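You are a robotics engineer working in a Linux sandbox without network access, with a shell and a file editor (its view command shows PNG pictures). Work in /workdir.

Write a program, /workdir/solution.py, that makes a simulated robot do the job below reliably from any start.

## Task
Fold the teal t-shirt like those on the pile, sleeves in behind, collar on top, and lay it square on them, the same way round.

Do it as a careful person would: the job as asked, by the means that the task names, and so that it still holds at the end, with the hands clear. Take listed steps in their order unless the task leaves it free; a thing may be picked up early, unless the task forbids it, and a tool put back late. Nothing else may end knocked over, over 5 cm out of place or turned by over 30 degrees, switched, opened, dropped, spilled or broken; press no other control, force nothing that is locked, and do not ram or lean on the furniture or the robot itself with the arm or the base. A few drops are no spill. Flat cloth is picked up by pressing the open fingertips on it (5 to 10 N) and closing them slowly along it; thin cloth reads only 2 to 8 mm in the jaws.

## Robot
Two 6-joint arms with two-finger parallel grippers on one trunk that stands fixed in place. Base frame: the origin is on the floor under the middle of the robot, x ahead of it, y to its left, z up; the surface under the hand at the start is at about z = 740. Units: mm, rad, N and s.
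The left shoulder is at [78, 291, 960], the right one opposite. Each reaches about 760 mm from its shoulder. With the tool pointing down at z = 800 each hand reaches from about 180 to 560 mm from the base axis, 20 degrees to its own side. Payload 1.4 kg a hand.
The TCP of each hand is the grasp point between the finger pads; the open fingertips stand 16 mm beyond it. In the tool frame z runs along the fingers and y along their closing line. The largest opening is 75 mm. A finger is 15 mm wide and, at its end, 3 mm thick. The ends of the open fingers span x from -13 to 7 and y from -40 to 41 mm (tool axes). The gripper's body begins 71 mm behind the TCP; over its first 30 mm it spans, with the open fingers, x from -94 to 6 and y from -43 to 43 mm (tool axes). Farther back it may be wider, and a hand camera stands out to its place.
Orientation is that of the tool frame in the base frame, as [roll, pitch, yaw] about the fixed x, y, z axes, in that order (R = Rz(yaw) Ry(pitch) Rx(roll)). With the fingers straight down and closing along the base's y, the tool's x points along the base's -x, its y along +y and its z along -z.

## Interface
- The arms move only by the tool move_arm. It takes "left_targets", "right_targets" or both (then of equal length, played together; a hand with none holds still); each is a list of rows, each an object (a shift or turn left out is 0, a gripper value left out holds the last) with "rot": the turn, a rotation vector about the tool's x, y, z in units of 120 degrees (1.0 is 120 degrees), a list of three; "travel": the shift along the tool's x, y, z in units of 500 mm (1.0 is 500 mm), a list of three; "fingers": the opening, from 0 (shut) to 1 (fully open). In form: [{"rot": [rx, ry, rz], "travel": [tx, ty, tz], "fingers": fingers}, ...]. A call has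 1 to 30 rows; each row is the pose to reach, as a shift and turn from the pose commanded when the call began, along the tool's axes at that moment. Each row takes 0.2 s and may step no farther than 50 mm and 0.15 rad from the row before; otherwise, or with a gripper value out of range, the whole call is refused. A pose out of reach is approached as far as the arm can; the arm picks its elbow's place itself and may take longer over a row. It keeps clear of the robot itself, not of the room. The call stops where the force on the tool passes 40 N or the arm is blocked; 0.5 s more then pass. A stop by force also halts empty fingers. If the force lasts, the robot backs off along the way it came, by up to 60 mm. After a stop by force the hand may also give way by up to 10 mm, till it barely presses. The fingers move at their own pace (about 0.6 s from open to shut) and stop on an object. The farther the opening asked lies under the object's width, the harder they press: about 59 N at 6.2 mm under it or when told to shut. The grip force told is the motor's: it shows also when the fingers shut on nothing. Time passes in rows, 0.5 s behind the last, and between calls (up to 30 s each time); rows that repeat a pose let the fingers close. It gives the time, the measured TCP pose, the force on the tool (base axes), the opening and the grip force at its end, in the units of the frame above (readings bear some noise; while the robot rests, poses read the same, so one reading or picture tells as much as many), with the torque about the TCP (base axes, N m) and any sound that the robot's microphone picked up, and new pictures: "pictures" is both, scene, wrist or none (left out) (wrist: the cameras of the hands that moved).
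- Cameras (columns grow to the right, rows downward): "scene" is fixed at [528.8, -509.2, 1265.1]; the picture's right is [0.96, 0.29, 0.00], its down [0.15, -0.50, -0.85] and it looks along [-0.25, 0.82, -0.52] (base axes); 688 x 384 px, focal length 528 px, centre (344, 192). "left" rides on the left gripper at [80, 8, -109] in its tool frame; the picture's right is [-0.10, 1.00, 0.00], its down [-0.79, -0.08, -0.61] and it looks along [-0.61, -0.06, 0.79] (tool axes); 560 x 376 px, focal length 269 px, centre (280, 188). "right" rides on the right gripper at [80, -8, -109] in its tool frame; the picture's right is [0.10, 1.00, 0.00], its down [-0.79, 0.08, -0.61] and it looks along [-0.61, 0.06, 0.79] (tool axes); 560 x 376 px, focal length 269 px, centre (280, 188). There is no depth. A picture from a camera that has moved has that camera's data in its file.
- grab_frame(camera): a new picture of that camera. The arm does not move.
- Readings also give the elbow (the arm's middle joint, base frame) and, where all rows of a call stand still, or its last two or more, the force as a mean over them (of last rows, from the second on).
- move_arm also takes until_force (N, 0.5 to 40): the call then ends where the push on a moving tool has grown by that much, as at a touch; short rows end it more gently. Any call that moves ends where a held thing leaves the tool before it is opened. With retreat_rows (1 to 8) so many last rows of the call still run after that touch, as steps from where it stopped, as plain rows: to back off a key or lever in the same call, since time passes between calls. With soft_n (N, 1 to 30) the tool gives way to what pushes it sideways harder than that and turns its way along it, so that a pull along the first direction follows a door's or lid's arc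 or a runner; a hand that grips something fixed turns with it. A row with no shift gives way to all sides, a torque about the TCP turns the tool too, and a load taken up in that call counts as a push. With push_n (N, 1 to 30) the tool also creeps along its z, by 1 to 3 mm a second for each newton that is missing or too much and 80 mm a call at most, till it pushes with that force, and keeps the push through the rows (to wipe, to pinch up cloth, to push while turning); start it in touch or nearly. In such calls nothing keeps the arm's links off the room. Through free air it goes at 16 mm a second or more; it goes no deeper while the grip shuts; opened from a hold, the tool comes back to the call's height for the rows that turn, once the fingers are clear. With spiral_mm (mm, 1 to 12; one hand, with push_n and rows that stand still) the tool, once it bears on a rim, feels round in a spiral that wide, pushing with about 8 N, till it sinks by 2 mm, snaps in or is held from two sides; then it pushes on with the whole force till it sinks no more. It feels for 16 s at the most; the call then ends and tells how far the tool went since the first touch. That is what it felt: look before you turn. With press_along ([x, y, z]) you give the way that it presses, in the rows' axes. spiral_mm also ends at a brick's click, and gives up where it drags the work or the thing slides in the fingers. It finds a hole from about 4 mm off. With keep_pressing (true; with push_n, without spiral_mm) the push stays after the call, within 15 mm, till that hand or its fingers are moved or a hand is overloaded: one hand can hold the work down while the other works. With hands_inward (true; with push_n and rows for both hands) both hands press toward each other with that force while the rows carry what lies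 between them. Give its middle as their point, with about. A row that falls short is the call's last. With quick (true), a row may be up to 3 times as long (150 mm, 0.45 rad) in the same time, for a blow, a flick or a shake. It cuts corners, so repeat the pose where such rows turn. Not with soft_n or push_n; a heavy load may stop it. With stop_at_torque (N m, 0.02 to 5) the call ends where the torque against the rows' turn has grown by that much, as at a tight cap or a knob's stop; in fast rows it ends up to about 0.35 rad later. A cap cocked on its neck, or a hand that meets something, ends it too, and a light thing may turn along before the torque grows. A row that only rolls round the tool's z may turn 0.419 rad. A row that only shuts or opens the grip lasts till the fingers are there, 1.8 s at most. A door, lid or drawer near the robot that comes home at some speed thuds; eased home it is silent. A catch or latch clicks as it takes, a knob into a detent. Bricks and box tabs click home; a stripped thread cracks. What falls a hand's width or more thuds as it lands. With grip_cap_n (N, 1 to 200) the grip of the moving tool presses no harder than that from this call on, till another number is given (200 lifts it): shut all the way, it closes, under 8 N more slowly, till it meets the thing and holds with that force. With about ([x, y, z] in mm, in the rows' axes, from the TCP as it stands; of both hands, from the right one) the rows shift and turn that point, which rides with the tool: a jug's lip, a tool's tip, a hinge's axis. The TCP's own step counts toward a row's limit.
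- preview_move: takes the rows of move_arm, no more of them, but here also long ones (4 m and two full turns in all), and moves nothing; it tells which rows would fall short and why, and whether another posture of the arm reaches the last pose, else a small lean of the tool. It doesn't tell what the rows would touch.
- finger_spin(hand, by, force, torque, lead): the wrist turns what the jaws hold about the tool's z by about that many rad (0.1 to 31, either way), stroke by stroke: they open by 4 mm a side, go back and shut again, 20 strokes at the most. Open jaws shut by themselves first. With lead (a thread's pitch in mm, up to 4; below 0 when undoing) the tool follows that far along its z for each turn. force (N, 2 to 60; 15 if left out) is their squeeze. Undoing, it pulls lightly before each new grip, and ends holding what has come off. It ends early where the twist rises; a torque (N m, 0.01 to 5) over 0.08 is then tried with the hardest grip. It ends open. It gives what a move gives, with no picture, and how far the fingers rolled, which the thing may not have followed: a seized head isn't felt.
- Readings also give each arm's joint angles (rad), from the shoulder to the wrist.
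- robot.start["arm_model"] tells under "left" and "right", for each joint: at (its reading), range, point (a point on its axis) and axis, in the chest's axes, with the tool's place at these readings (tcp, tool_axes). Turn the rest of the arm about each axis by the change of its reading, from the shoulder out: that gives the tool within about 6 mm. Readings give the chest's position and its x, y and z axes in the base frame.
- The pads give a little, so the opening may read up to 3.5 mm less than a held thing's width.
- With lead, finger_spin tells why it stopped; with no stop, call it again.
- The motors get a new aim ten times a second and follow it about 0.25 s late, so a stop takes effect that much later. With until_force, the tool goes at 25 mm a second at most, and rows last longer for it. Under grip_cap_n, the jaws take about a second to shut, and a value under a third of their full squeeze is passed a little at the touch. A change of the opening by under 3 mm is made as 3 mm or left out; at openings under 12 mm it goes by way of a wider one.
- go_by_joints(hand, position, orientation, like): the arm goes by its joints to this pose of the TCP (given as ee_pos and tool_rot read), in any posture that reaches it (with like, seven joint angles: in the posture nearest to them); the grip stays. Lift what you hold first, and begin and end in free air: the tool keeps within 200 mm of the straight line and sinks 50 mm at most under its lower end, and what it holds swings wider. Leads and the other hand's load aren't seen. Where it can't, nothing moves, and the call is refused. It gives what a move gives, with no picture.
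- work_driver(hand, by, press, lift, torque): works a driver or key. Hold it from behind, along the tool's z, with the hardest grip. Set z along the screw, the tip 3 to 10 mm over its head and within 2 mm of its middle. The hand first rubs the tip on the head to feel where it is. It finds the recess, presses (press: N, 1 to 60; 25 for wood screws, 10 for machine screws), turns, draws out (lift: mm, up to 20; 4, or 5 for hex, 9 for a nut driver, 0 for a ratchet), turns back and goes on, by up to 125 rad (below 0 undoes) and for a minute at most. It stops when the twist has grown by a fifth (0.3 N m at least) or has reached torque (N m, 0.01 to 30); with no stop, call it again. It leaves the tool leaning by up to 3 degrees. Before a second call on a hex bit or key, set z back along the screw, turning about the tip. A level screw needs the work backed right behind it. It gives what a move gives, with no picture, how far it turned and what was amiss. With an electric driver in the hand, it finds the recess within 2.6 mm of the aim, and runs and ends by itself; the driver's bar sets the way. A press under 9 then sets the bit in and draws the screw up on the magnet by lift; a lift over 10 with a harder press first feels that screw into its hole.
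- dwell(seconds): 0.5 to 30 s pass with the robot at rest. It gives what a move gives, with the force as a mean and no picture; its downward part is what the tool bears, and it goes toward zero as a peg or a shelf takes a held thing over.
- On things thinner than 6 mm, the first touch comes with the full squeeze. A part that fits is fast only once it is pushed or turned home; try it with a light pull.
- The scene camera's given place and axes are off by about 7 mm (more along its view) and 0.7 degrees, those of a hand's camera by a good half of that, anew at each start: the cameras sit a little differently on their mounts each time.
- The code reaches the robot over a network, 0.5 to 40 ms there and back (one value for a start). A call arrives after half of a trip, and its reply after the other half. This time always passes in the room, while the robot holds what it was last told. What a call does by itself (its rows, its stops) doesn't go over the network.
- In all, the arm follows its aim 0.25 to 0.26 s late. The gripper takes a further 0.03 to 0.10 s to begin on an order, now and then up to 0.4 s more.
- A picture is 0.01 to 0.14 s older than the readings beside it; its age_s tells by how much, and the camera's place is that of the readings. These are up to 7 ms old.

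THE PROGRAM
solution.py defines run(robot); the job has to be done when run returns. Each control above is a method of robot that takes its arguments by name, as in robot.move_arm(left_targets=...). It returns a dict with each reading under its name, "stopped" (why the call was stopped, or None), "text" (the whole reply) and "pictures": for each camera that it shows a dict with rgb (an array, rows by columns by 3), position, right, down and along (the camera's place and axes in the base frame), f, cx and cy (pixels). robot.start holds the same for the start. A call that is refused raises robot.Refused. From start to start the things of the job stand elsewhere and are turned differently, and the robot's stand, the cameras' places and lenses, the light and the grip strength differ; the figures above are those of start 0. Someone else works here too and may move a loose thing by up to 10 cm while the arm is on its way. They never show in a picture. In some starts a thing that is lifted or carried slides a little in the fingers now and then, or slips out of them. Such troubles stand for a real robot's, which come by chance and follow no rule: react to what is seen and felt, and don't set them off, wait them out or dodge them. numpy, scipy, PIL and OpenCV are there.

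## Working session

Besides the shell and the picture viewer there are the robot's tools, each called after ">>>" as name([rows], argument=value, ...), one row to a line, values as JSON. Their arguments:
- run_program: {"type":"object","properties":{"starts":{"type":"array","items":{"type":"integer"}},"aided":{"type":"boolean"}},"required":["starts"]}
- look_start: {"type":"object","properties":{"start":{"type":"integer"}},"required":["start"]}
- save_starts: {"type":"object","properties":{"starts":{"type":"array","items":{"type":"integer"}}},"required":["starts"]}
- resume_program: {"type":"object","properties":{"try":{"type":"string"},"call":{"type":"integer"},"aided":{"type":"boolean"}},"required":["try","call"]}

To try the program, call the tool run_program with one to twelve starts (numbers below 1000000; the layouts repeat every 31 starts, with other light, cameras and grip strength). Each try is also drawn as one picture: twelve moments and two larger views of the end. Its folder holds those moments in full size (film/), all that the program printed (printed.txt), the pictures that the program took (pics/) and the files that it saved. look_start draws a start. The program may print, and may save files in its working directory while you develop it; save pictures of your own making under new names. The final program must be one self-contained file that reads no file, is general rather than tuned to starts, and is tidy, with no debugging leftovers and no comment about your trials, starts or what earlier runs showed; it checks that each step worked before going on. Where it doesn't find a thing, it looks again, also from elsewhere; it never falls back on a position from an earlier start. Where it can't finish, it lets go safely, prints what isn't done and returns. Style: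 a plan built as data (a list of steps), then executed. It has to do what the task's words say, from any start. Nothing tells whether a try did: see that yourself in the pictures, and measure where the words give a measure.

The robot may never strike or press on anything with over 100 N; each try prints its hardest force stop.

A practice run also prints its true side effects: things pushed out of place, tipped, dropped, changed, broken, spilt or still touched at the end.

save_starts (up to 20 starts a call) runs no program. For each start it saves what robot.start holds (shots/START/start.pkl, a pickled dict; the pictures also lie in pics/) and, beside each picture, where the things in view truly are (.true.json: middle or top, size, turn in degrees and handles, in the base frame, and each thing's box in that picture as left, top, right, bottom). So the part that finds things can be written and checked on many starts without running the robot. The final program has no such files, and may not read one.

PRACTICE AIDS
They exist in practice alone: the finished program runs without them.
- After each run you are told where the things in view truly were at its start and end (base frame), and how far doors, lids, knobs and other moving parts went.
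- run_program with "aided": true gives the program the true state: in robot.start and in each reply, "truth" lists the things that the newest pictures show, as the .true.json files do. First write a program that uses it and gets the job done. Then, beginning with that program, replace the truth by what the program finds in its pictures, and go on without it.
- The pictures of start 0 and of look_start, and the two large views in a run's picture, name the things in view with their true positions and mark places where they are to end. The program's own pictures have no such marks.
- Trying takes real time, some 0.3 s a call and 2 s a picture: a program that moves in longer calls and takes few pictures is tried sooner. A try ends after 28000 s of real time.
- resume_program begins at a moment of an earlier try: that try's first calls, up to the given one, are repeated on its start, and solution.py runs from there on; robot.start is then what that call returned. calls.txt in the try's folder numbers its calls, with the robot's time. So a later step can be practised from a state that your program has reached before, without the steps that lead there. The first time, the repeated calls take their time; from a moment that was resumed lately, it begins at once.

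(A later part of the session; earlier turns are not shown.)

View /workdir/pics/m.png

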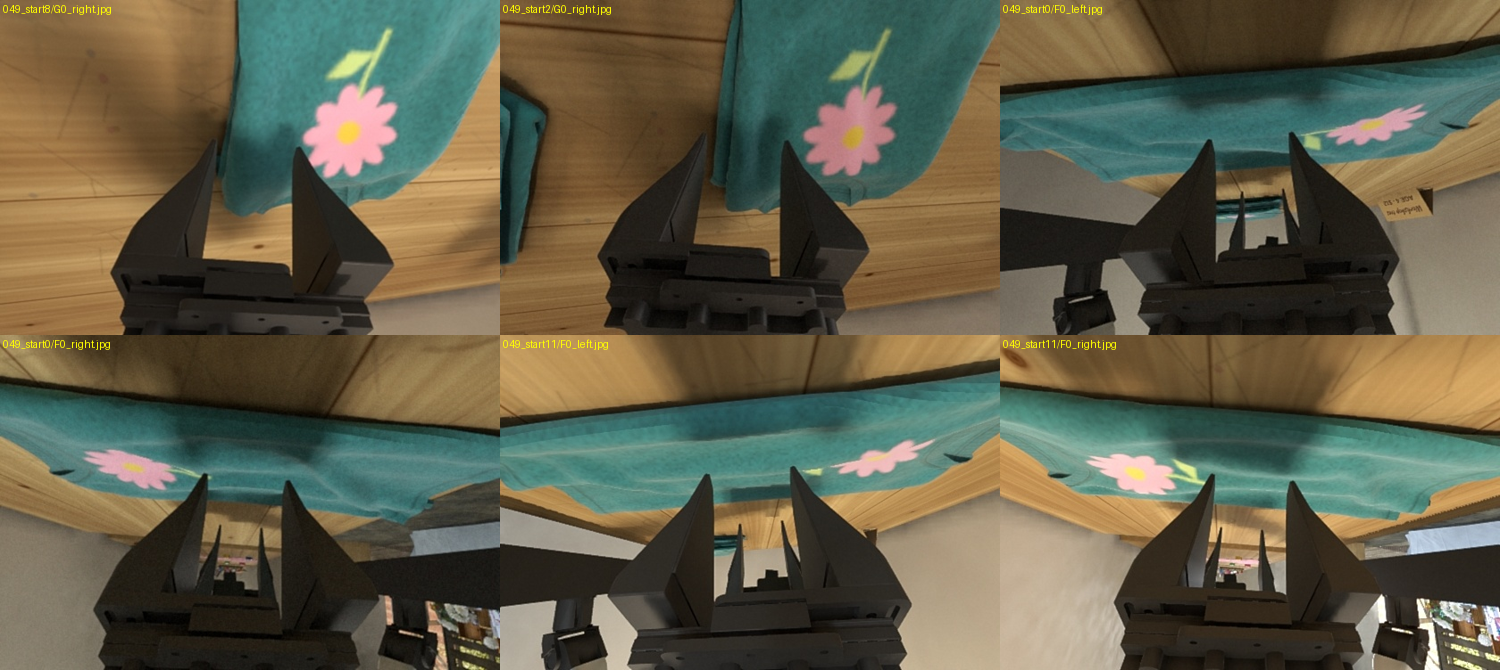

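```bash
cd /workdir && ls && cat p4_job.py
```

```text
col.py
coldata.pkl
colfit.py
colfit2.py
colfit3.py
crop.py
cv.py
dbg.py
dry.py
e10.py
e11.py
e12.py
e13.py
e14.py
e15.py
e16.py
e17.py
e18.py
e19.py
e2.py
e20.py
e21.py
e22.py
e23.py
e24.py
e25.py
e26.py
e27.py
e28.py
e29.py
e3.py
e4.py
e5.py
e6.py
e7.py
e8.py
e9.py
f14.py
f16.py
f18.py
f25.py
f5.py
f8.py
ff.py
fit1.pkl
fit2.pkl
ft.py
gg.py
gv.py
kin.py
ld.py
lg.sh
lib0.py
lib1.py
log.txt
m2.py
mk.py
mont.py
ov.py
p1_arm.py
p2_eye.py
p3_move.py
p4_job.py
pics
rect.py
runs
shots
sl.py
solution.py
sq.py
start0
t1.py
t2.py
t3.py
t4.py
t5.py
top.py
tp.sh
tv.py
u1.py
v0.py
v1.py
v2.py
v3.py
v4.py
v5.py
v6.py
x1.py


# ---------------------------------------------------------------- the job

WORK_SPOT, PILE_SIDE = np.array([450.0, 0.0]), np.array([410.0, -420.0])
HEM_X = 228.0
PINCH_HEM_U, PINCH_SHOULDER_U = 30.0, 392.0
PINCH_V = np.array([86.0, 81.0])
GOOD_MATCH = 0.6
TRIES = 4


class Job:
    """What is known of the shirt and the pile, and the ways to look at them and to take hold."""

    def __init__(self, robot):
        self.arms = Arms(robot)
        self.shirt, self.pile = Shape(FLAT, Frame(250.0, 0.0, 10.0)), None
        self.flat_views, self.earlier_calibration = [], self.arms.calibration
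        self.first_side = None

    def look(self, spot, yaw=60.0, distance=300.0, height=380.0):
        """Views of a spot from both hands, one at each side of it."""
        poses = {'left': viewpoint(spot, -yaw, distance, height), 'right': viewpoint(spot, yaw, distance, height)}
        return self.views_from(poses)

    def views_from(self, poses):
        if not self.arms.travel(poses, fingers=1, hold=1, pictures='both'):
            self.arms.grip(poses, 1, pictures='both')
        return self.arms.views()

    def locate(self, views, guess, others):
        """The best fit of a shape, begun where it is expected and at each flower that isn't another shape's."""
        calibration, frames = self.arms.calibration, [guess.frame]
        taken = [shape.marks()[0] for shape in others]
        for view in views:
            for _, frame in view.flowers(calibration, guess.lay.print_height):
                flower = frame.at(FLOWER_U)[:2]
                if all(np.linalg.norm(flower - other) > 60 for other in taken):
                    frames.append(frame)
                    taken.append(flower)
        fits = [fit_shape(views, guess.moved_to(frame), calibration, others)[0] for frame in frames]
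        return max(fits, key=lambda shape: shape.match)

    def find_shirt(self, views):
        """Updates the shirt from these views and tells whether they show it. A flat shirt also calibrates the arms."""
        others = [self.pile] if self.pile else []
        found = self.locate(views, self.shirt, others)
        if found.match < GOOD_MATCH:
            return False
        if found.lay == FLAT:
            if np.linalg.norm(found.outline() - self.shirt.outline(), axis=1).max() > 25:
                self.shirt_moved()
            self.flat_views += views
            found, self.arms.calibration = fit_shape(self.flat_views, found, self.earlier_calibration, others)
        self.shirt = found
        return True

    def shirt_moved(self):
        self.flat_views, self.earlier_calibration = [], self.arms.calibration

    def inspect(self, u):
        """Looks for the shirt round this place on it, and from elsewhere if it doesn't show as expected."""
        views, spot = [], self.shirt.frame.at(u)
        for spot, yaw, height in ((spot, 60, 380), (spot, 25, 400), (WORK_SPOT, 45, 430)):
            views += self.look(spot, yaw, height=height)
            if self.find_shirt(views):
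                return
        raise Trouble("the shirt doesn't lie as it should")

    def undisturbed(self, views):
        """Whether close views still show the shirt where it was."""
        doubt = np.r_[15.0, 15.0, 3.0, [3.0] * 6]
        found = fit_shape(views, self.shirt, self.arms.calibration, [self.pile], doubt)[0]
        return found.match > 0.4 and np.linalg.norm(found.marks() - self.shirt.marks(), axis=1).max() < 18

    def press(self, places, opening, depth):
        """Presses the fingertips on the cloth at the poses that places() gives for the shirt as it lies."""
        arms = self.arms

        def targets():
            poses = raised(places(self.shirt), -depth)
            return raised(make_room(poses, arms.others(poses), level=True)[0], depth)

        confirmed = False
        for _ in range(TRIES):
            poses = targets()
            arms.travel(apart(raised(poses, 130), 110 * (len(poses) - 1)), raised(poses, 100), fingers=opening)
            arms.move(raised(poses, 2 * HOVER), step=40.0, level=True, hold=1, pictures='wrist')
            views = arms.views()
            if confirmed or self.undisturbed(views):
                if self.shirt.lay == FLAT and self.find_shirt(views):
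                    poses = targets()
                arms.trim(poses)
                if arms.set_down(poses, depth):
                    return poses
            arms.travel(raised(poses, 110), apart(raised(poses, 130), 110 * (len(poses) - 1)))
            before = self.shirt.marks()
            self.look_again()
            confirmed = np.linalg.norm(self.shirt.marks() - before, axis=1).max() < 10
        raise Trouble("the hands can't be set down on the cloth")

    def pinch(self, places, opening, depth, least):
        """Presses and closes the fingers. A hand that holds too little cloth tries again a little aside and deeper."""
        arms = self.arms
        for _ in range(2):
            poses = slack = self.press(places, opening, depth)
            for attempt, aside in enumerate((5.0, -3.0, 9.0, None)):
                arms.grip(slack, 0)
                slack = {hand: pose for hand, pose in poses.items() if arms.gap(hand) < least}
                if not slack:
                    return poses
                if aside is None:
                    break
                arms.grip(slack, opening)
                slack = {hand: pose + np.r_[aside * toward(pose[3]), 0, 0, 0] for hand, pose in slack.items()}
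                arms.set_down(slack, depth + 2 * attempt + 2)
            arms.let_go(poses, opening)
            self.look_again()
        raise Trouble('the fingers get no hold on the cloth')

    def look_again(self):
        self.shirt_moved()
        self.inspect(self.middle_u())

    def middle_u(self):
        return (self.shirt.side(LEFT)[0] + COLLAR_U) / 2

    def carry(self, *keys, **options):
        """Moves with cloth in the jaws and checks that it stays there."""
        arrived = self.arms.move(*keys, fingers=0, **options)
        if not arrived or any(self.arms.gap(hand) < 0.6 for hand in keys[0]):
            raise Trouble('the cloth left the fingers, or the arm was stopped')


def find_shirt(job):
    views = job.arms.views()
    for yaw, distance, height in ((30, 300, 400), (70, 280, 360)):
        views += job.look(WORK_SPOT, yaw, distance, height)
    seat_cameras(job.arms.calibration, views)
    if not job.find_shirt(views):
        job.inspect(220)
    job.find_shirt(job.look(job.shirt.frame.at(280), 65, 260, 310))


def find_pile(job):
    """Looks for the pile with the right hand, then takes it in from two sides."""
    def view(spot, aside, distance=220.0, height=380.0):
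        yaw = bearing(spot[:2] - ARM_BASE['right'][:2]) + aside
        return job.views_from({'right': viewpoint(spot, yaw, distance, height)})

    guess = job.pile or Shape(PILE, Frame(*(PILE_SIDE - [330.0, 0.0]), 0.0), 217.0, 92.0)
    middle = guess.marks()[0]
    for spot in (middle, middle + [0, -130], middle + [100, 60], middle + [-100, 0]):
        guess = job.locate(view(spot, 10, 270, 420), guess, [job.shirt])
        if guess.match < GOOD_MATCH:
            continue
        views = view(guess.marks()[0], -35) + view(guess.marks()[0], 55)
        guess = job.locate(views, guess, [job.shirt])
        if guess.match > GOOD_MATCH:
            job.pile = guess
            return
    raise Trouble("the pile can't be seen")


def draw_near(job):
    """Drags the shirt by its hem until both hands reach the fold lines."""
    def way(shirt):
        nearest = max(HEM_X, 190 + BODY_HALF * abs(np.sin(np.radians(shirt.frame.angle))))
        return shirt.frame.x - nearest

    def hem(shirt, pull=0.0, height=0.0):
        frame = shirt.frame
        back = pull * toward(0.6 * frame.angle)
        return {hand: pose_at(frame.at(25, side * 110, height) - back, frame.angle) for hand, side in zip(HANDS, (LEFT, RIGHT))}

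    for _ in range(TRIES):
        if way(job.shirt) < 25:
            return
        job.press(hem, 0.3, 9)
        pull = max(way(job.shirt), 0) + 8
        job.arms.move(hem(job.shirt, pull, -9), step=12.0, level=True, hold=1)
        job.arms.move(hem(job.shirt, pull - 8, 30), hem(job.shirt, pull - 20, 110), step=30.0)
        job.shirt = job.shirt.moved_to(job.shirt.frame._replace(x=job.shirt.frame.x - pull))
        job.look_again()
    raise Trouble("the shirt doesn't follow the hands")


def fold_line(frame, side, lines, inward=0.0, height=0.0, roll=0.0, stretch=3.0, tilt=20.0):
    """Both hands on a side's fold line: the hand of that side at the shoulder, the other at the hem."""
    far, near = HANDS[::side]
    return {far: pose_at(frame.at(PINCH_SHOULDER_U + stretch, side * (lines[1] - inward), height), frame.angle, tilt, -side * roll),
            near: pose_at(frame.at(PINCH_HEM_U - stretch, side * (lines[0] - inward), height), frame.angle, -8, -side * roll / 2)}


def fold_side(job, side, lines, landing):
    """Lifts a fold line until the flap hangs, and lays it down outward over the flap in the frame landing() gives."""
    held = job.pinch(lambda shirt: fold_line(shirt.frame, side, lines, stretch=0), 0.55, 18, 1.9)
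    start, tilt = job.shirt.frame, held[HANDS[::side][0]][4]
    end = landing(start)
    job.carry(*(fold_line(start, side, lines, *key, tilt=tilt) for key in ((15, 70), (70, 150), (150, 190))), step=30.0, hold=2)
    job.carry(*(fold_line(start, side, lines, *key, tilt=tilt) for key in ((150, 160, 12), (60, 75, 25), (10, 40, 25))),
              *(fold_line(end, side, lines, *key, tilt=tilt) for key in ((0, 30, 25), (-15, 8, 25))), step=22.0, hold=1)
    job.arms.let_go(HANDS)
    job.shirt = job.shirt.moved_to(end)
    job.shirt.lay = ONE_SIDE[side] if job.shirt.lay == FLAT else STRIP
    job.inspect(220)


def fold_first_side(job):
    """Folds one side behind and, in laying it down, sets the shirt straight ahead of the robot."""
    def sideways(frame):
        return np.array([frame.at(u)[1] for u in (PINCH_HEM_U, PINCH_SHOULDER_U)])

    def reach(side):
        far = HANDS[::side][0]
        return np.linalg.norm((job.shirt.frame.at(PINCH_SHOULDER_U, side * PINCH_V[1]) - ARM_BASE[far])[:2])

    side = LEFT if sideways(job.shirt.frame).sum() < 0 else RIGHT
    if reach(side) > 650 and reach(-side) < reach(side):
        side = -side
    job.first_side = side
    fold_side(job, side, PINCH_V, lambda start: Frame(HEM_X, side * max(0, *(side * sideways(start))), 0.0))


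def fold_second_side(job):
    """Folds the other side behind, making up for how the first crease came out."""
    surplus = job.shirt.side(job.first_side)[1:] - PINCH_V
    fold_side(job, -job.first_side, PINCH_V - np.clip(0.7 * surplus, -8, 5), lambda start: start)


# The way of the pinched middle line in the last fold: ahead, height, roll.
HALF_FOLD_UP = ((8, 50, 0), (30, 95, 0), (75, 138, 0), (135, 160, 0))
HALF_FOLD_OVER = ((-25, 165, 10), (-65, 142, 15))
HALF_FOLD_DOWN = ((-105, 90, 20), (-128, 40, 30), (-140, 14, 30))
HALF_FOLD_U, HALF_FOLD_SHARE = 210.0, 0.468


def fold_in_half(job):
    """Lifts the strip's middle, carries it ahead, then draws it back over the lower half, which turns under."""
    def middle(shirt, ahead=0.0, height=0.0, roll=0.0, inset=17.0):
        box, length, width = shirt.box()
        u = length * (HALF_FOLD_SHARE - 0.5) + ahead
        return {hand: pose_at(box.at(u, side * (width / 2 - inset), height), box.angle - 90 * side, 35, side * roll)
                for hand, side in zip(HANDS, (LEFT, RIGHT))}

    job.pinch(middle, 0.62, 15, 3.0)
    strip = job.shirt
    for keys, step, hold in ((HALF_FOLD_UP, 30.0, 1), (HALF_FOLD_OVER, 35.0, 0), (HALF_FOLD_DOWN, 25.0, 1)):
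        job.carry(*(middle(strip, *key, inset=14) for key in keys), step=step, hold=hold)
    job.arms.let_go(HANDS)
    job.shirt = Shape(BUNDLE, Frame(*strip.frame.at(-155)[:2], strip.frame.angle), HALF_FOLD_U, 92.0)
    job.inspect(job.middle_u())


CORNER_INSET = (27.0, 28.0)
DIAGONAL = -142.0
CARRY_HEIGHT, TRAIL = 135.0, 120.0
PILE_TOP = 42.0
LEFT_PARK = pose_at([520.0, 230.0, 950.0], -90, 35)


def corner_of(shirt):
    end, crease, _ = shirt.side(RIGHT)
    return shirt.frame.at(end + CORNER_INSET[0], CORNER_INSET[1] - crease)


def towing(point, heading, height, roll=20.0):
    return {'right': pose_at(point + height * UP, heading + 90, 0, roll)}


def tow_path(start, heading, end, last_heading, run, radius=35.0):
    """Places and headings of the towed corner: a turn, a straight, a turn, and a last straight of about `run`.

    The part of the shirt that lies on the table follows the corner like a trailer."""
    tail, staging = start - TRAIL * toward(heading), end - (TRAIL + run) * toward(last_heading)

    def arc(tail, first, last):
        sense = np.sign(last - first)
        centre = tail + sense * radius * toward(first + 90)
        return [(centre - sense * radius * toward(angle + 90), angle) for angle in np.linspace(first, last, int(abs(last - first) / 12) + 2)]

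    course = bearing(staging - tail)
    for _ in range(5):
        tails = arc(tail, heading, course)
        course = bearing(staging - tails[-1][0])
    cut = radius * np.tan(np.radians(abs(last_heading - course) / 2))
    tails += arc(staging - cut * toward(course), course, last_heading)
    return [(tail + TRAIL * toward(angle), angle) for tail, angle in tails]


def lay_on_pile(job):
    """Tows the folded shirt by its closed near right corner to behind the pile, and diagonally onto it."""
    arms = job.arms
    arms.travel({'left': LEFT_PARK}, fingers=1)
    job.pinch(lambda shirt: towing(corner_of(shirt), shirt.box()[0].angle + DIAGONAL, 4, 10), 0.65, 15, 3.5)
    box, goal, corner = job.shirt.box()[0], job.pile.box()[0], corner_of(job.shirt)
    end, heading, last_heading = goal.at(*box.to_local(corner)), box.angle + DIAGONAL, goal.angle + DIAGONAL
    start = corner - 45 * toward(heading)
    path = tow_path(start, heading, end, last_heading, 205)
    job.carry(towing(corner - 5 * toward(heading), heading, 50), towing(start, heading, CARRY_HEIGHT), step=20.0)
    half = len(path) // 2
    for part in (path[1:half], path[half:]):
        job.carry(*(towing(point, angle, CARRY_HEIGHT) for point, angle in part), step=25.0)
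    job.carry(towing(end - 110 * toward(last_heading), last_heading, PILE_TOP + 115), step=20.0)
    arms.trim(['right'])
    job.carry(*(towing(end - back * toward(last_heading), last_heading, PILE_TOP + height) for back, height in ((50, 80), (12, 40))), step=15.0)
    arms.trim(['right'])
    job.carry(towing(end, last_heading, PILE_TOP + 12), step=10.0, hold=1)
    arms.let_go(['right'], 0.3, 40, 80)
    job.shirt = job.shirt.moved_to(Frame(*goal.at(*box.to_local(job.shirt.frame.at(0)))[:2], job.shirt.frame.angle + goal.angle - box.angle))
    job.shirt.lay = ON_PILE
    views = []
    for aside in (-35, 55, 10):
        views += job.views_from({'right': viewpoint(goal.at(0), bearing(goal.at(0) - ARM_BASE['right']) + aside, 200, 420)})
    job.shirt = job.locate(views, job.shirt, [])


PLAN = [
    ('find the shirt', find_shirt),
    ('find the pile', find_pile),
    ('draw the shirt within reach', draw_near),
    ('fold the first side and sleeve behind', fold_first_side),
    ('fold the second side and sleeve behind', fold_second_side),
    ('fold the lower half behind', fold_in_half),
    ('lay the shirt on the pile', lay_on_pile),
]


def execute(job, plan):
    for index, (name, step) in enumerate(plan):
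        try:
            step(job)
        except (Trouble, job.arms.robot.Refused) as trouble:
            job.arms.let_go(HANDS)
            print(f"Stopped, as {trouble}. Not done: {'; '.join(name for name, _ in plan[index:])}.")
            return


def run(robot):
    execute(Job(robot), PLAN)
```

```bash
cd /workdir && cat x1.py && cat mk.py && cat dbg.py
```

```text
def lay_side(job):
    arms = job.arms
    V={0:(0,125,14),2:(0,125,14),9:(0,125,14),4:(15,125,14),18:(15,125,14),16:(15,125,14),8:(0,142,14),11:(0,142,14),26:(0,142,14),12:(15,142,14),13:(15,142,14),23:(15,142,14)}
    du,H,inset=V[layout(job,V)];log('  variant',du,H,inset)
    off=-90+np.degrees(np.arctan2(du-8,80))
    def spot(shirt):
        box,length,width=shirt.box();return box.at(du-8,inset-width/2)
    def tw(p,heading,h,roll=20.): return towing(p,heading-(off+90)*.5,h,roll)
    arms.travel({'left': LEFT_PARK}, fingers=1)
    job.pinch(lambda shirt: towing(spot(shirt), shirt.box()[0].angle-90, 4, 10), 0.65, 15, 3.5)
    box, goal, corner = job.shirt.box()[0], job.pile.box()[0], spot(job.shirt)
    end, heading, last_heading = goal.at(*box.to_local(corner)), box.angle + off, goal.angle + off
    start = corner - 20 * toward(heading)
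    globals()['TRAIL']=85.
    run=min(190.,(start-end)@-toward(last_heading)-60)
    path = tow_path(start, heading, end, last_heading, run, radius=50.)
    job.carry(tw(corner, heading, 45), tw(start, heading, H), step=20.0)
    job.carry(*(tw(point, angle, H) for point, angle in path[1:]), step=25.0)
    arms.travel({'left':viewpoint(goal.at(0,60),-80,470,230)});WATCH[0]=1
    job.carry(tw(end - min(run,165) * toward(last_heading), last_heading, H+10), step=20.0)
    job.carry(tw(end - 100 * toward(last_heading), last_heading, PILE_TOP + 112), step=20.0)
    arms.trim(['right'])
    job.carry(tw(end - 45 * toward(last_heading), last_heading, PILE_TOP + 65), step=15.0)
    job.carry(tw(end - 10 * toward(last_heading), last_heading, PILE_TOP + 34), step=15.0)
    arms.trim(['right'])
    job.carry(tw(end, last_heading, PILE_TOP + 12), step=10.0, hold=1)
    arms.let_go(['right'], 0.3, 40, 80)
    job.shirt = job.shirt.moved_to(Frame(*goal.at(*box.to_local(job.shirt.frame.at(0)))[:2], job.shirt.frame.angle + goal.angle - box.angle))
    job.shirt.lay = ON_PILE
    views = []
    for aside in (-35, 55, 10):
        yaw=bearing(goal.at(0) - ARM_BASE['right']) + aside
        views += job.views_from({'right': viewpoint(goal.at(0)-30*toward(yaw), yaw, 110, 450)})
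    job.shirt = job.locate(views, job.shirt, [])
PLAN[-1]=(PLAN[-1][0],lay_side)
#!/usr/bin/env python3
# mk.py final | [nopics] [last=N] [x=extra.py] [RUNGLOB:STEP ...]
import sys,glob,zlib,base64
src=''.join(open(f).read() for f in sorted(glob.glob('/workdir/p[0-9]_*.py')));a=sys.argv[1:]
if 'final' not in a:
    st=[base64.b64encode(zlib.compress(open(f,'rb').read())).decode() for x in a if ':' in x for f in glob.glob('/workdir/runs/%s/state%s.pkl'%tuple(x.split(':')))]
    last=[x[5:] for x in a if x.startswith('last=')]
    src+=''.join(open(x[2:]).read() for x in a if x.startswith('x='))
    src+='\nSTATES=%r\nPICS=%r\nLAST=%s\n'%(st,'nopics' not in a,last[0] if last else None)+open('/workdir/dbg.py').read();print(len(st),'states')
compile(src,'s','exec');open('/workdir/solution.py','w').write(src)


# ================= debugging wrapper (not part of the final program)
import pickle,time,base64,zlib,traceback,copy
np.set_printoptions(linewidth=200,suppress=True,precision=1)
_log=open('log.txt','w');_N=[0];_step=[''];_cnt=[0];_T={};_t0=time.time()
def log(*a): _log.write(' '.join(str(x) for x in a)+'\n');_log.flush()
def _f(x): return ','.join('%.0f'%v for v in x)
PILES={0:(380,-452,0),1:(409,-442,-11),2:(432,-429,-27),3:(461,-310,21),4:(429,-439,22),5:(452,-422,-18),6:(420,-410,0),8:(394,-436,28),9:(498,-509,34),10:(394,-312,-10),11:(281,-466,-17),12:(447,-378,20),13:(325,-325,10),14:(373,-301,7),15:(451,-367,-16),16:(392,-545,-6),18:(457,-308,-30),20:(429,-432,30),21:(373,-413,-11),23:(379,-361,-23),24:(439,-493,4),25:(419,-483,22),26:(497,-367,-19),27:(419,-449,-4),29:(482,-442,-10),30:(379,-407,-12)}
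def layout(job,among): return min(among,key=lambda k:np.linalg.norm((np.array(PILES[k])-job.pile.box()[0])*[1,1,4]))
class Spy:
    def __init__(s,r): s.r=r;s.start=r.start;s.Refused=r.Refused;s.note(r.start)
    def note(s,l):
        for t in l.get('truth') or []:
            _T['shirt' if 'own_corners' in t else ('top' if t['centre'][2]>765 else 'low') if t['name'].startswith('folded') else t['name']]=t
        for c,p in (l.get('pictures') or {}).items(): cv2.imwrite('%s%d_%s.jpg'%(_step[0],_cnt[0],c),p['rgb'][...,::-1])
        if l.get('pictures'): _cnt[0]+=1
    def __getattr__(s,n):
        def call(**k):
            l=getattr(s.r,n)(**k);_N[0]+=1;s.note(l)
            x=[t for t in l['text'].split('\n') if not t.startswith(('clock','left_','right_','chest','left joints','right joints','stops so far'))]
            if x: log('  NOTE',_N[0],x)
            return l
        return call
_play=Arms.play;WATCH=[0]
def play(s,path,fingers=None,pictures=None,**o):
    extra=(fingers==0 or isinstance(fingers,list)) and not pictures and PICS
    if extra: pictures='both'
    worst=min(clearances({**s.others(p),**p}).min() for p in path)
    r=_play(s,path,fingers,pictures,**o)
    if extra and 'left' not in path[0] and WATCH[0]: cv2.imwrite('%s%d_left.jpg'%(_step[0],_cnt[0]-1),s.robot.r.grab_frame(camera='left')['pictures']['left']['rgb'][...,::-1]);_N[0]+=1
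    log('   c%d t%.0f'%(_N[0],s.reply['clock']),'[%s%d]'%(_step[0],_cnt[0]-1) if pictures else '','TIGHT%.0f'%worst if worst<5 else '',*['| %s %s lag %s F%s g%.1f'%(h[0],_f(s.pose(h)),_f(s.reading(h)-s.command[h]),_f(s.reply[h+'_wrist_force']),s.gap(h)) for h in path[0]])
    return r
Arms.play=play
_loc=Job.locate
def locate(s,views,guess,others):
    f=_loc(s,views,guess,others);log('  locate',len(views),f.numbers,'m%.2f'%f.match,*(['box',np.r_[f.box()[0],f.box()[1:]]] if len(f.lay.folded)==2 else []))
    pickle.dump((views,guess,s.arms.calibration,others,f),open('fit_%s%d.pkl'%(_step[0],_cnt[0]-1),'wb'))
    return f
Job.locate=locate
_und=Job.undisturbed
def und(s,v):
    r=_und(s,v);f=fit_shape(v,s.shirt,s.arms.calibration,[s.pile],np.r_[15.0, 15.0, 3.0, [3.0] * 6])[0];log('  undisturbed',r,'%.2f'%f.match,(f.marks()-s.shirt.marks())[0]);return r
Job.undisturbed=und
class _P:
    @staticmethod
    def pack(o):
        if isinstance(o,(Frame,Lay)): return (type(o).__name__,[_P.pack(x) for x in o])
        if isinstance(o,(Job,Arms,Shape,Calibration,View)): return (type(o).__name__,{k:_P.pack(v) for k,v in o.__dict__.items() if k not in('robot','reply')})
        if isinstance(o,(list,tuple)): return (type(o).__name__,[_P.pack(x) for x in o])
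        return ('raw',o)
    @staticmethod
    def unpack(x):
        k,v=x
        if k=='raw': return v
        if k in('list','tuple'): return {'list':list,'tuple':tuple}[k](_P.unpack(y) for y in v)
        if k in('Frame','Lay'): return globals()[k](*[_P.unpack(y) for y in v])
        o=globals()[k].__new__(globals()[k]);o.__dict__.update({a:_P.unpack(b) for a,b in v.items()});return o
class pickle:
    import pickle as p
    dump=staticmethod(lambda o,f:pickle.p.dump(_P.pack(o),f));loads=staticmethod(lambda b:_P.unpack(pickle.p.loads(b)))
def _wrap(i,name,fn):
    def step(job):
        _step[0]='ABCDEFGHIJK'[i];_cnt[0]=0;log('STEP',_step[0],name)
        try: fn(job)
        except Exception as e: log('  FAILED',traceback.format_exc() if not isinstance(e,Trouble) else e);raise
        finally:
            t=_T.get('shirt')
            if t: log('  truth own',np.array(t['own_corners'],int).tolist(),'ext',np.array(t['corners'],int)[:,:2].tolist(),'neck',_f(t['neck']),'top',t['top_z'],'| piles',*[_f(_T[k]['centre'][:2]+[_T[k]['yaw']+90]) for k in('top','low') if k in _T])
        j=copy.copy(job);j.flat_views=[];j.earlier_calibration=job.arms.calibration
        pickle.dump((job.arms.reply['clock'],list(job.arms.reply['right_ee_pos']),i+1,_N[0],j),open('state%s.pkl'%_step[0],'wb'));log('  END',_step[0],'call',_N[0],'real %.0f'%(time.time()-_t0))
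    return name,step
def run(robot):
    _step[0]='S';spy=Spy(robot);job=Job(spy);first=0
    for b in STATES:
        clock,pos,i,n,j=pickle.loads(zlib.decompress(base64.b64decode(b)))
        if abs(clock-robot.start['clock'])<.5 and np.allclose(pos,robot.start['right_ee_pos'],atol=1):
            j.arms.robot=spy;j.arms.reply=robot.start;job.__dict__.update(j.__dict__);first=i;_N[0]=n
    assert first or robot.start['clock']<1
    execute(job,[_wrap(i,*s) for i,s in enumerate(PLAN)][first:LAST])
```

```bash
cd /workdir && cat p3_move.py
```

```text
# ---------------------------------------------------------------- moving

ROW_SHIFT, ROW_TURN, ROWS_PER_CALL = 49.0, 8.45, 30
HOVER = 22.0


class Arms:
    """Moves the hands through true poses, allowing for the arms' errors and for how they trail."""

    def __init__(self, robot):
        self.robot, self.reply = robot, robot.start
        self.calibration = Calibration()
        self.command = {hand: self.reading(hand) for hand in HANDS}
        self.lag = {hand: np.zeros(6) for hand in HANDS}

    def reading(self, hand):
        return pose_of(*read_tool(self.reply, hand))

    def pose(self, hand):
        return self.calibration.adjust(hand, self.reading(hand), 1)

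    def gap(self, hand):
        return self.reply[hand + '_finger_gap']

    def views(self):
        return [View(name, self.reply) for name in self.reply.get('pictures') or {}]

    def trim(self, hands):
        """Takes the hands' present lag behind their command into the moves that follow."""
        for hand in hands:
            self.lag[hand] = self.reading(hand) - self.command[hand]

    def others(self, hands):
        return {hand: pose for hand, pose in self.command.items() if hand not in hands}

    def move(self, *keys, step=25.0, shift=False, level=False, hold=0, **options):
        """Goes through the keys, each a pose for the same hands. Tells whether it got to the last."""
        hands = list(keys[0])
        others, change = self.others(hands), None
        path, last = [{hand: self.command[hand] for hand in hands}], self.command
        for key in keys:
            key = {hand: self.calibration.adjust(hand, key[hand], -1) - self.lag[hand] for hand in hands}
            key = make_room(key, others, shift, level=level)[0]
            ways = np.array([key[hand] - last[hand] for hand in hands])
            count = int(max(np.linalg.norm(ways[:, :3], axis=1).max() / step, np.linalg.norm(ways[:, 3:], axis=1).max() / 7.5)) + 1
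            for share in np.arange(1, count + 1) / count:
                poses = {hand: last[hand] + share * way for hand, way in zip(hands, ways)}
                poses, change = make_room(poses, others, shift, change, level)
                path += split_step(path[-1], poses)
            last = key
        return self.play(path[1:] + path[-1:] * hold, **options)

    def grip(self, hands, opening, **options):
        return self.play([{hand: self.command[hand] for hand in hands}], fingers=opening, **options)

    def play(self, path, fingers=None, pictures=None, **options):
        for first in range(0, len(path), ROWS_PER_CALL):
            part = path[first:first + ROWS_PER_CALL]
            call = {hand + '_targets': [row(self.command[hand], poses[hand], fingers) for poses in part] for hand in part[0]}
            if pictures and first + ROWS_PER_CALL >= len(path):
                call['pictures'] = pictures
            self.reply = self.robot.move_arm(**call, **options)
            if self.reply['stopped'] or 'out of reach' in self.reply['text']:
                self.command.update({hand: self.reading(hand) for hand in part[0]})
                return False
            self.command.update(part[-1])
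        return True

    def travel(self, *keys, **options):
        """A move through free air, which may give way to the robot itself."""
        for hand in keys[0]:
            self.lag[hand] = np.zeros(6)
        return self.move(*keys, step=45.0, shift=True, **options)

    def set_down(self, poses, depth):
        """Presses the fingertips on these places by aiming so deep below them."""
        self.move(raised(poses, HOVER), step=14.0, level=True, hold=1)
        self.trim(poses)
        return self.move(raised(poses, -depth), step=14.0, level=True, hold=1)

    def let_go(self, hands, opening=0.3, back=30.0, rise=90.0):
        """Opens the fingers a little and draws them out of the cloth along their length."""
        self.grip(hands, opening)
        drawn = {}
        for hand in hands:
            pose = self.calibration.adjust(hand, self.command[hand] + self.lag[hand], 1)
            drawn[hand] = pose - np.r_[back * tool_of(pose)[1][:, 2], 0, 0, 0]
        self.move(drawn, step=20.0)
        self.move(raised(drawn, rise), step=40.0, shift=True)


def row(start, pose, fingers):
    (origin, axes), (tcp, turned) = tool_of(start), tool_of(pose)
    target = {'travel': ((tcp - origin) @ axes / 500).tolist(), 'rot': (turn_between(axes, turned) @ axes / 120).tolist()}
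    return target if fingers is None else {**target, 'fingers': float(fingers)}


def split_step(start, end):
    """The poses from start to end in steps that one row may take."""
    size = 0.0
    for hand in end:
        (origin, axes), (tcp, turned) = tool_of(start[hand]), tool_of(end[hand])
        size = max(size, np.linalg.norm(tcp - origin) / ROW_SHIFT, np.linalg.norm(turn_between(axes, turned)) / ROW_TURN)
    count = 1 if size < 1 else int(1.2 * size) + 1
    return [{hand: start[hand] + (end[hand] - start[hand]) * (index + 1) / count for hand in end} for index in range(count)]


def viewpoint(spot, yaw, distance=300.0, height=380.0):
    """The pose from which a hand's camera has a spot in the part of its picture that the fingers leave free."""
    pose = pose_at(np.zeros(3), yaw, np.degrees(np.arctan2(distance, height)) - 19)
    camera = np.r_[spot[:2], TABLE + height] - distance * toward(yaw)
    pose[:3] = camera - tool_of(pose)[1] @ (CAMERA - FINGERTIP)
    return pose
```

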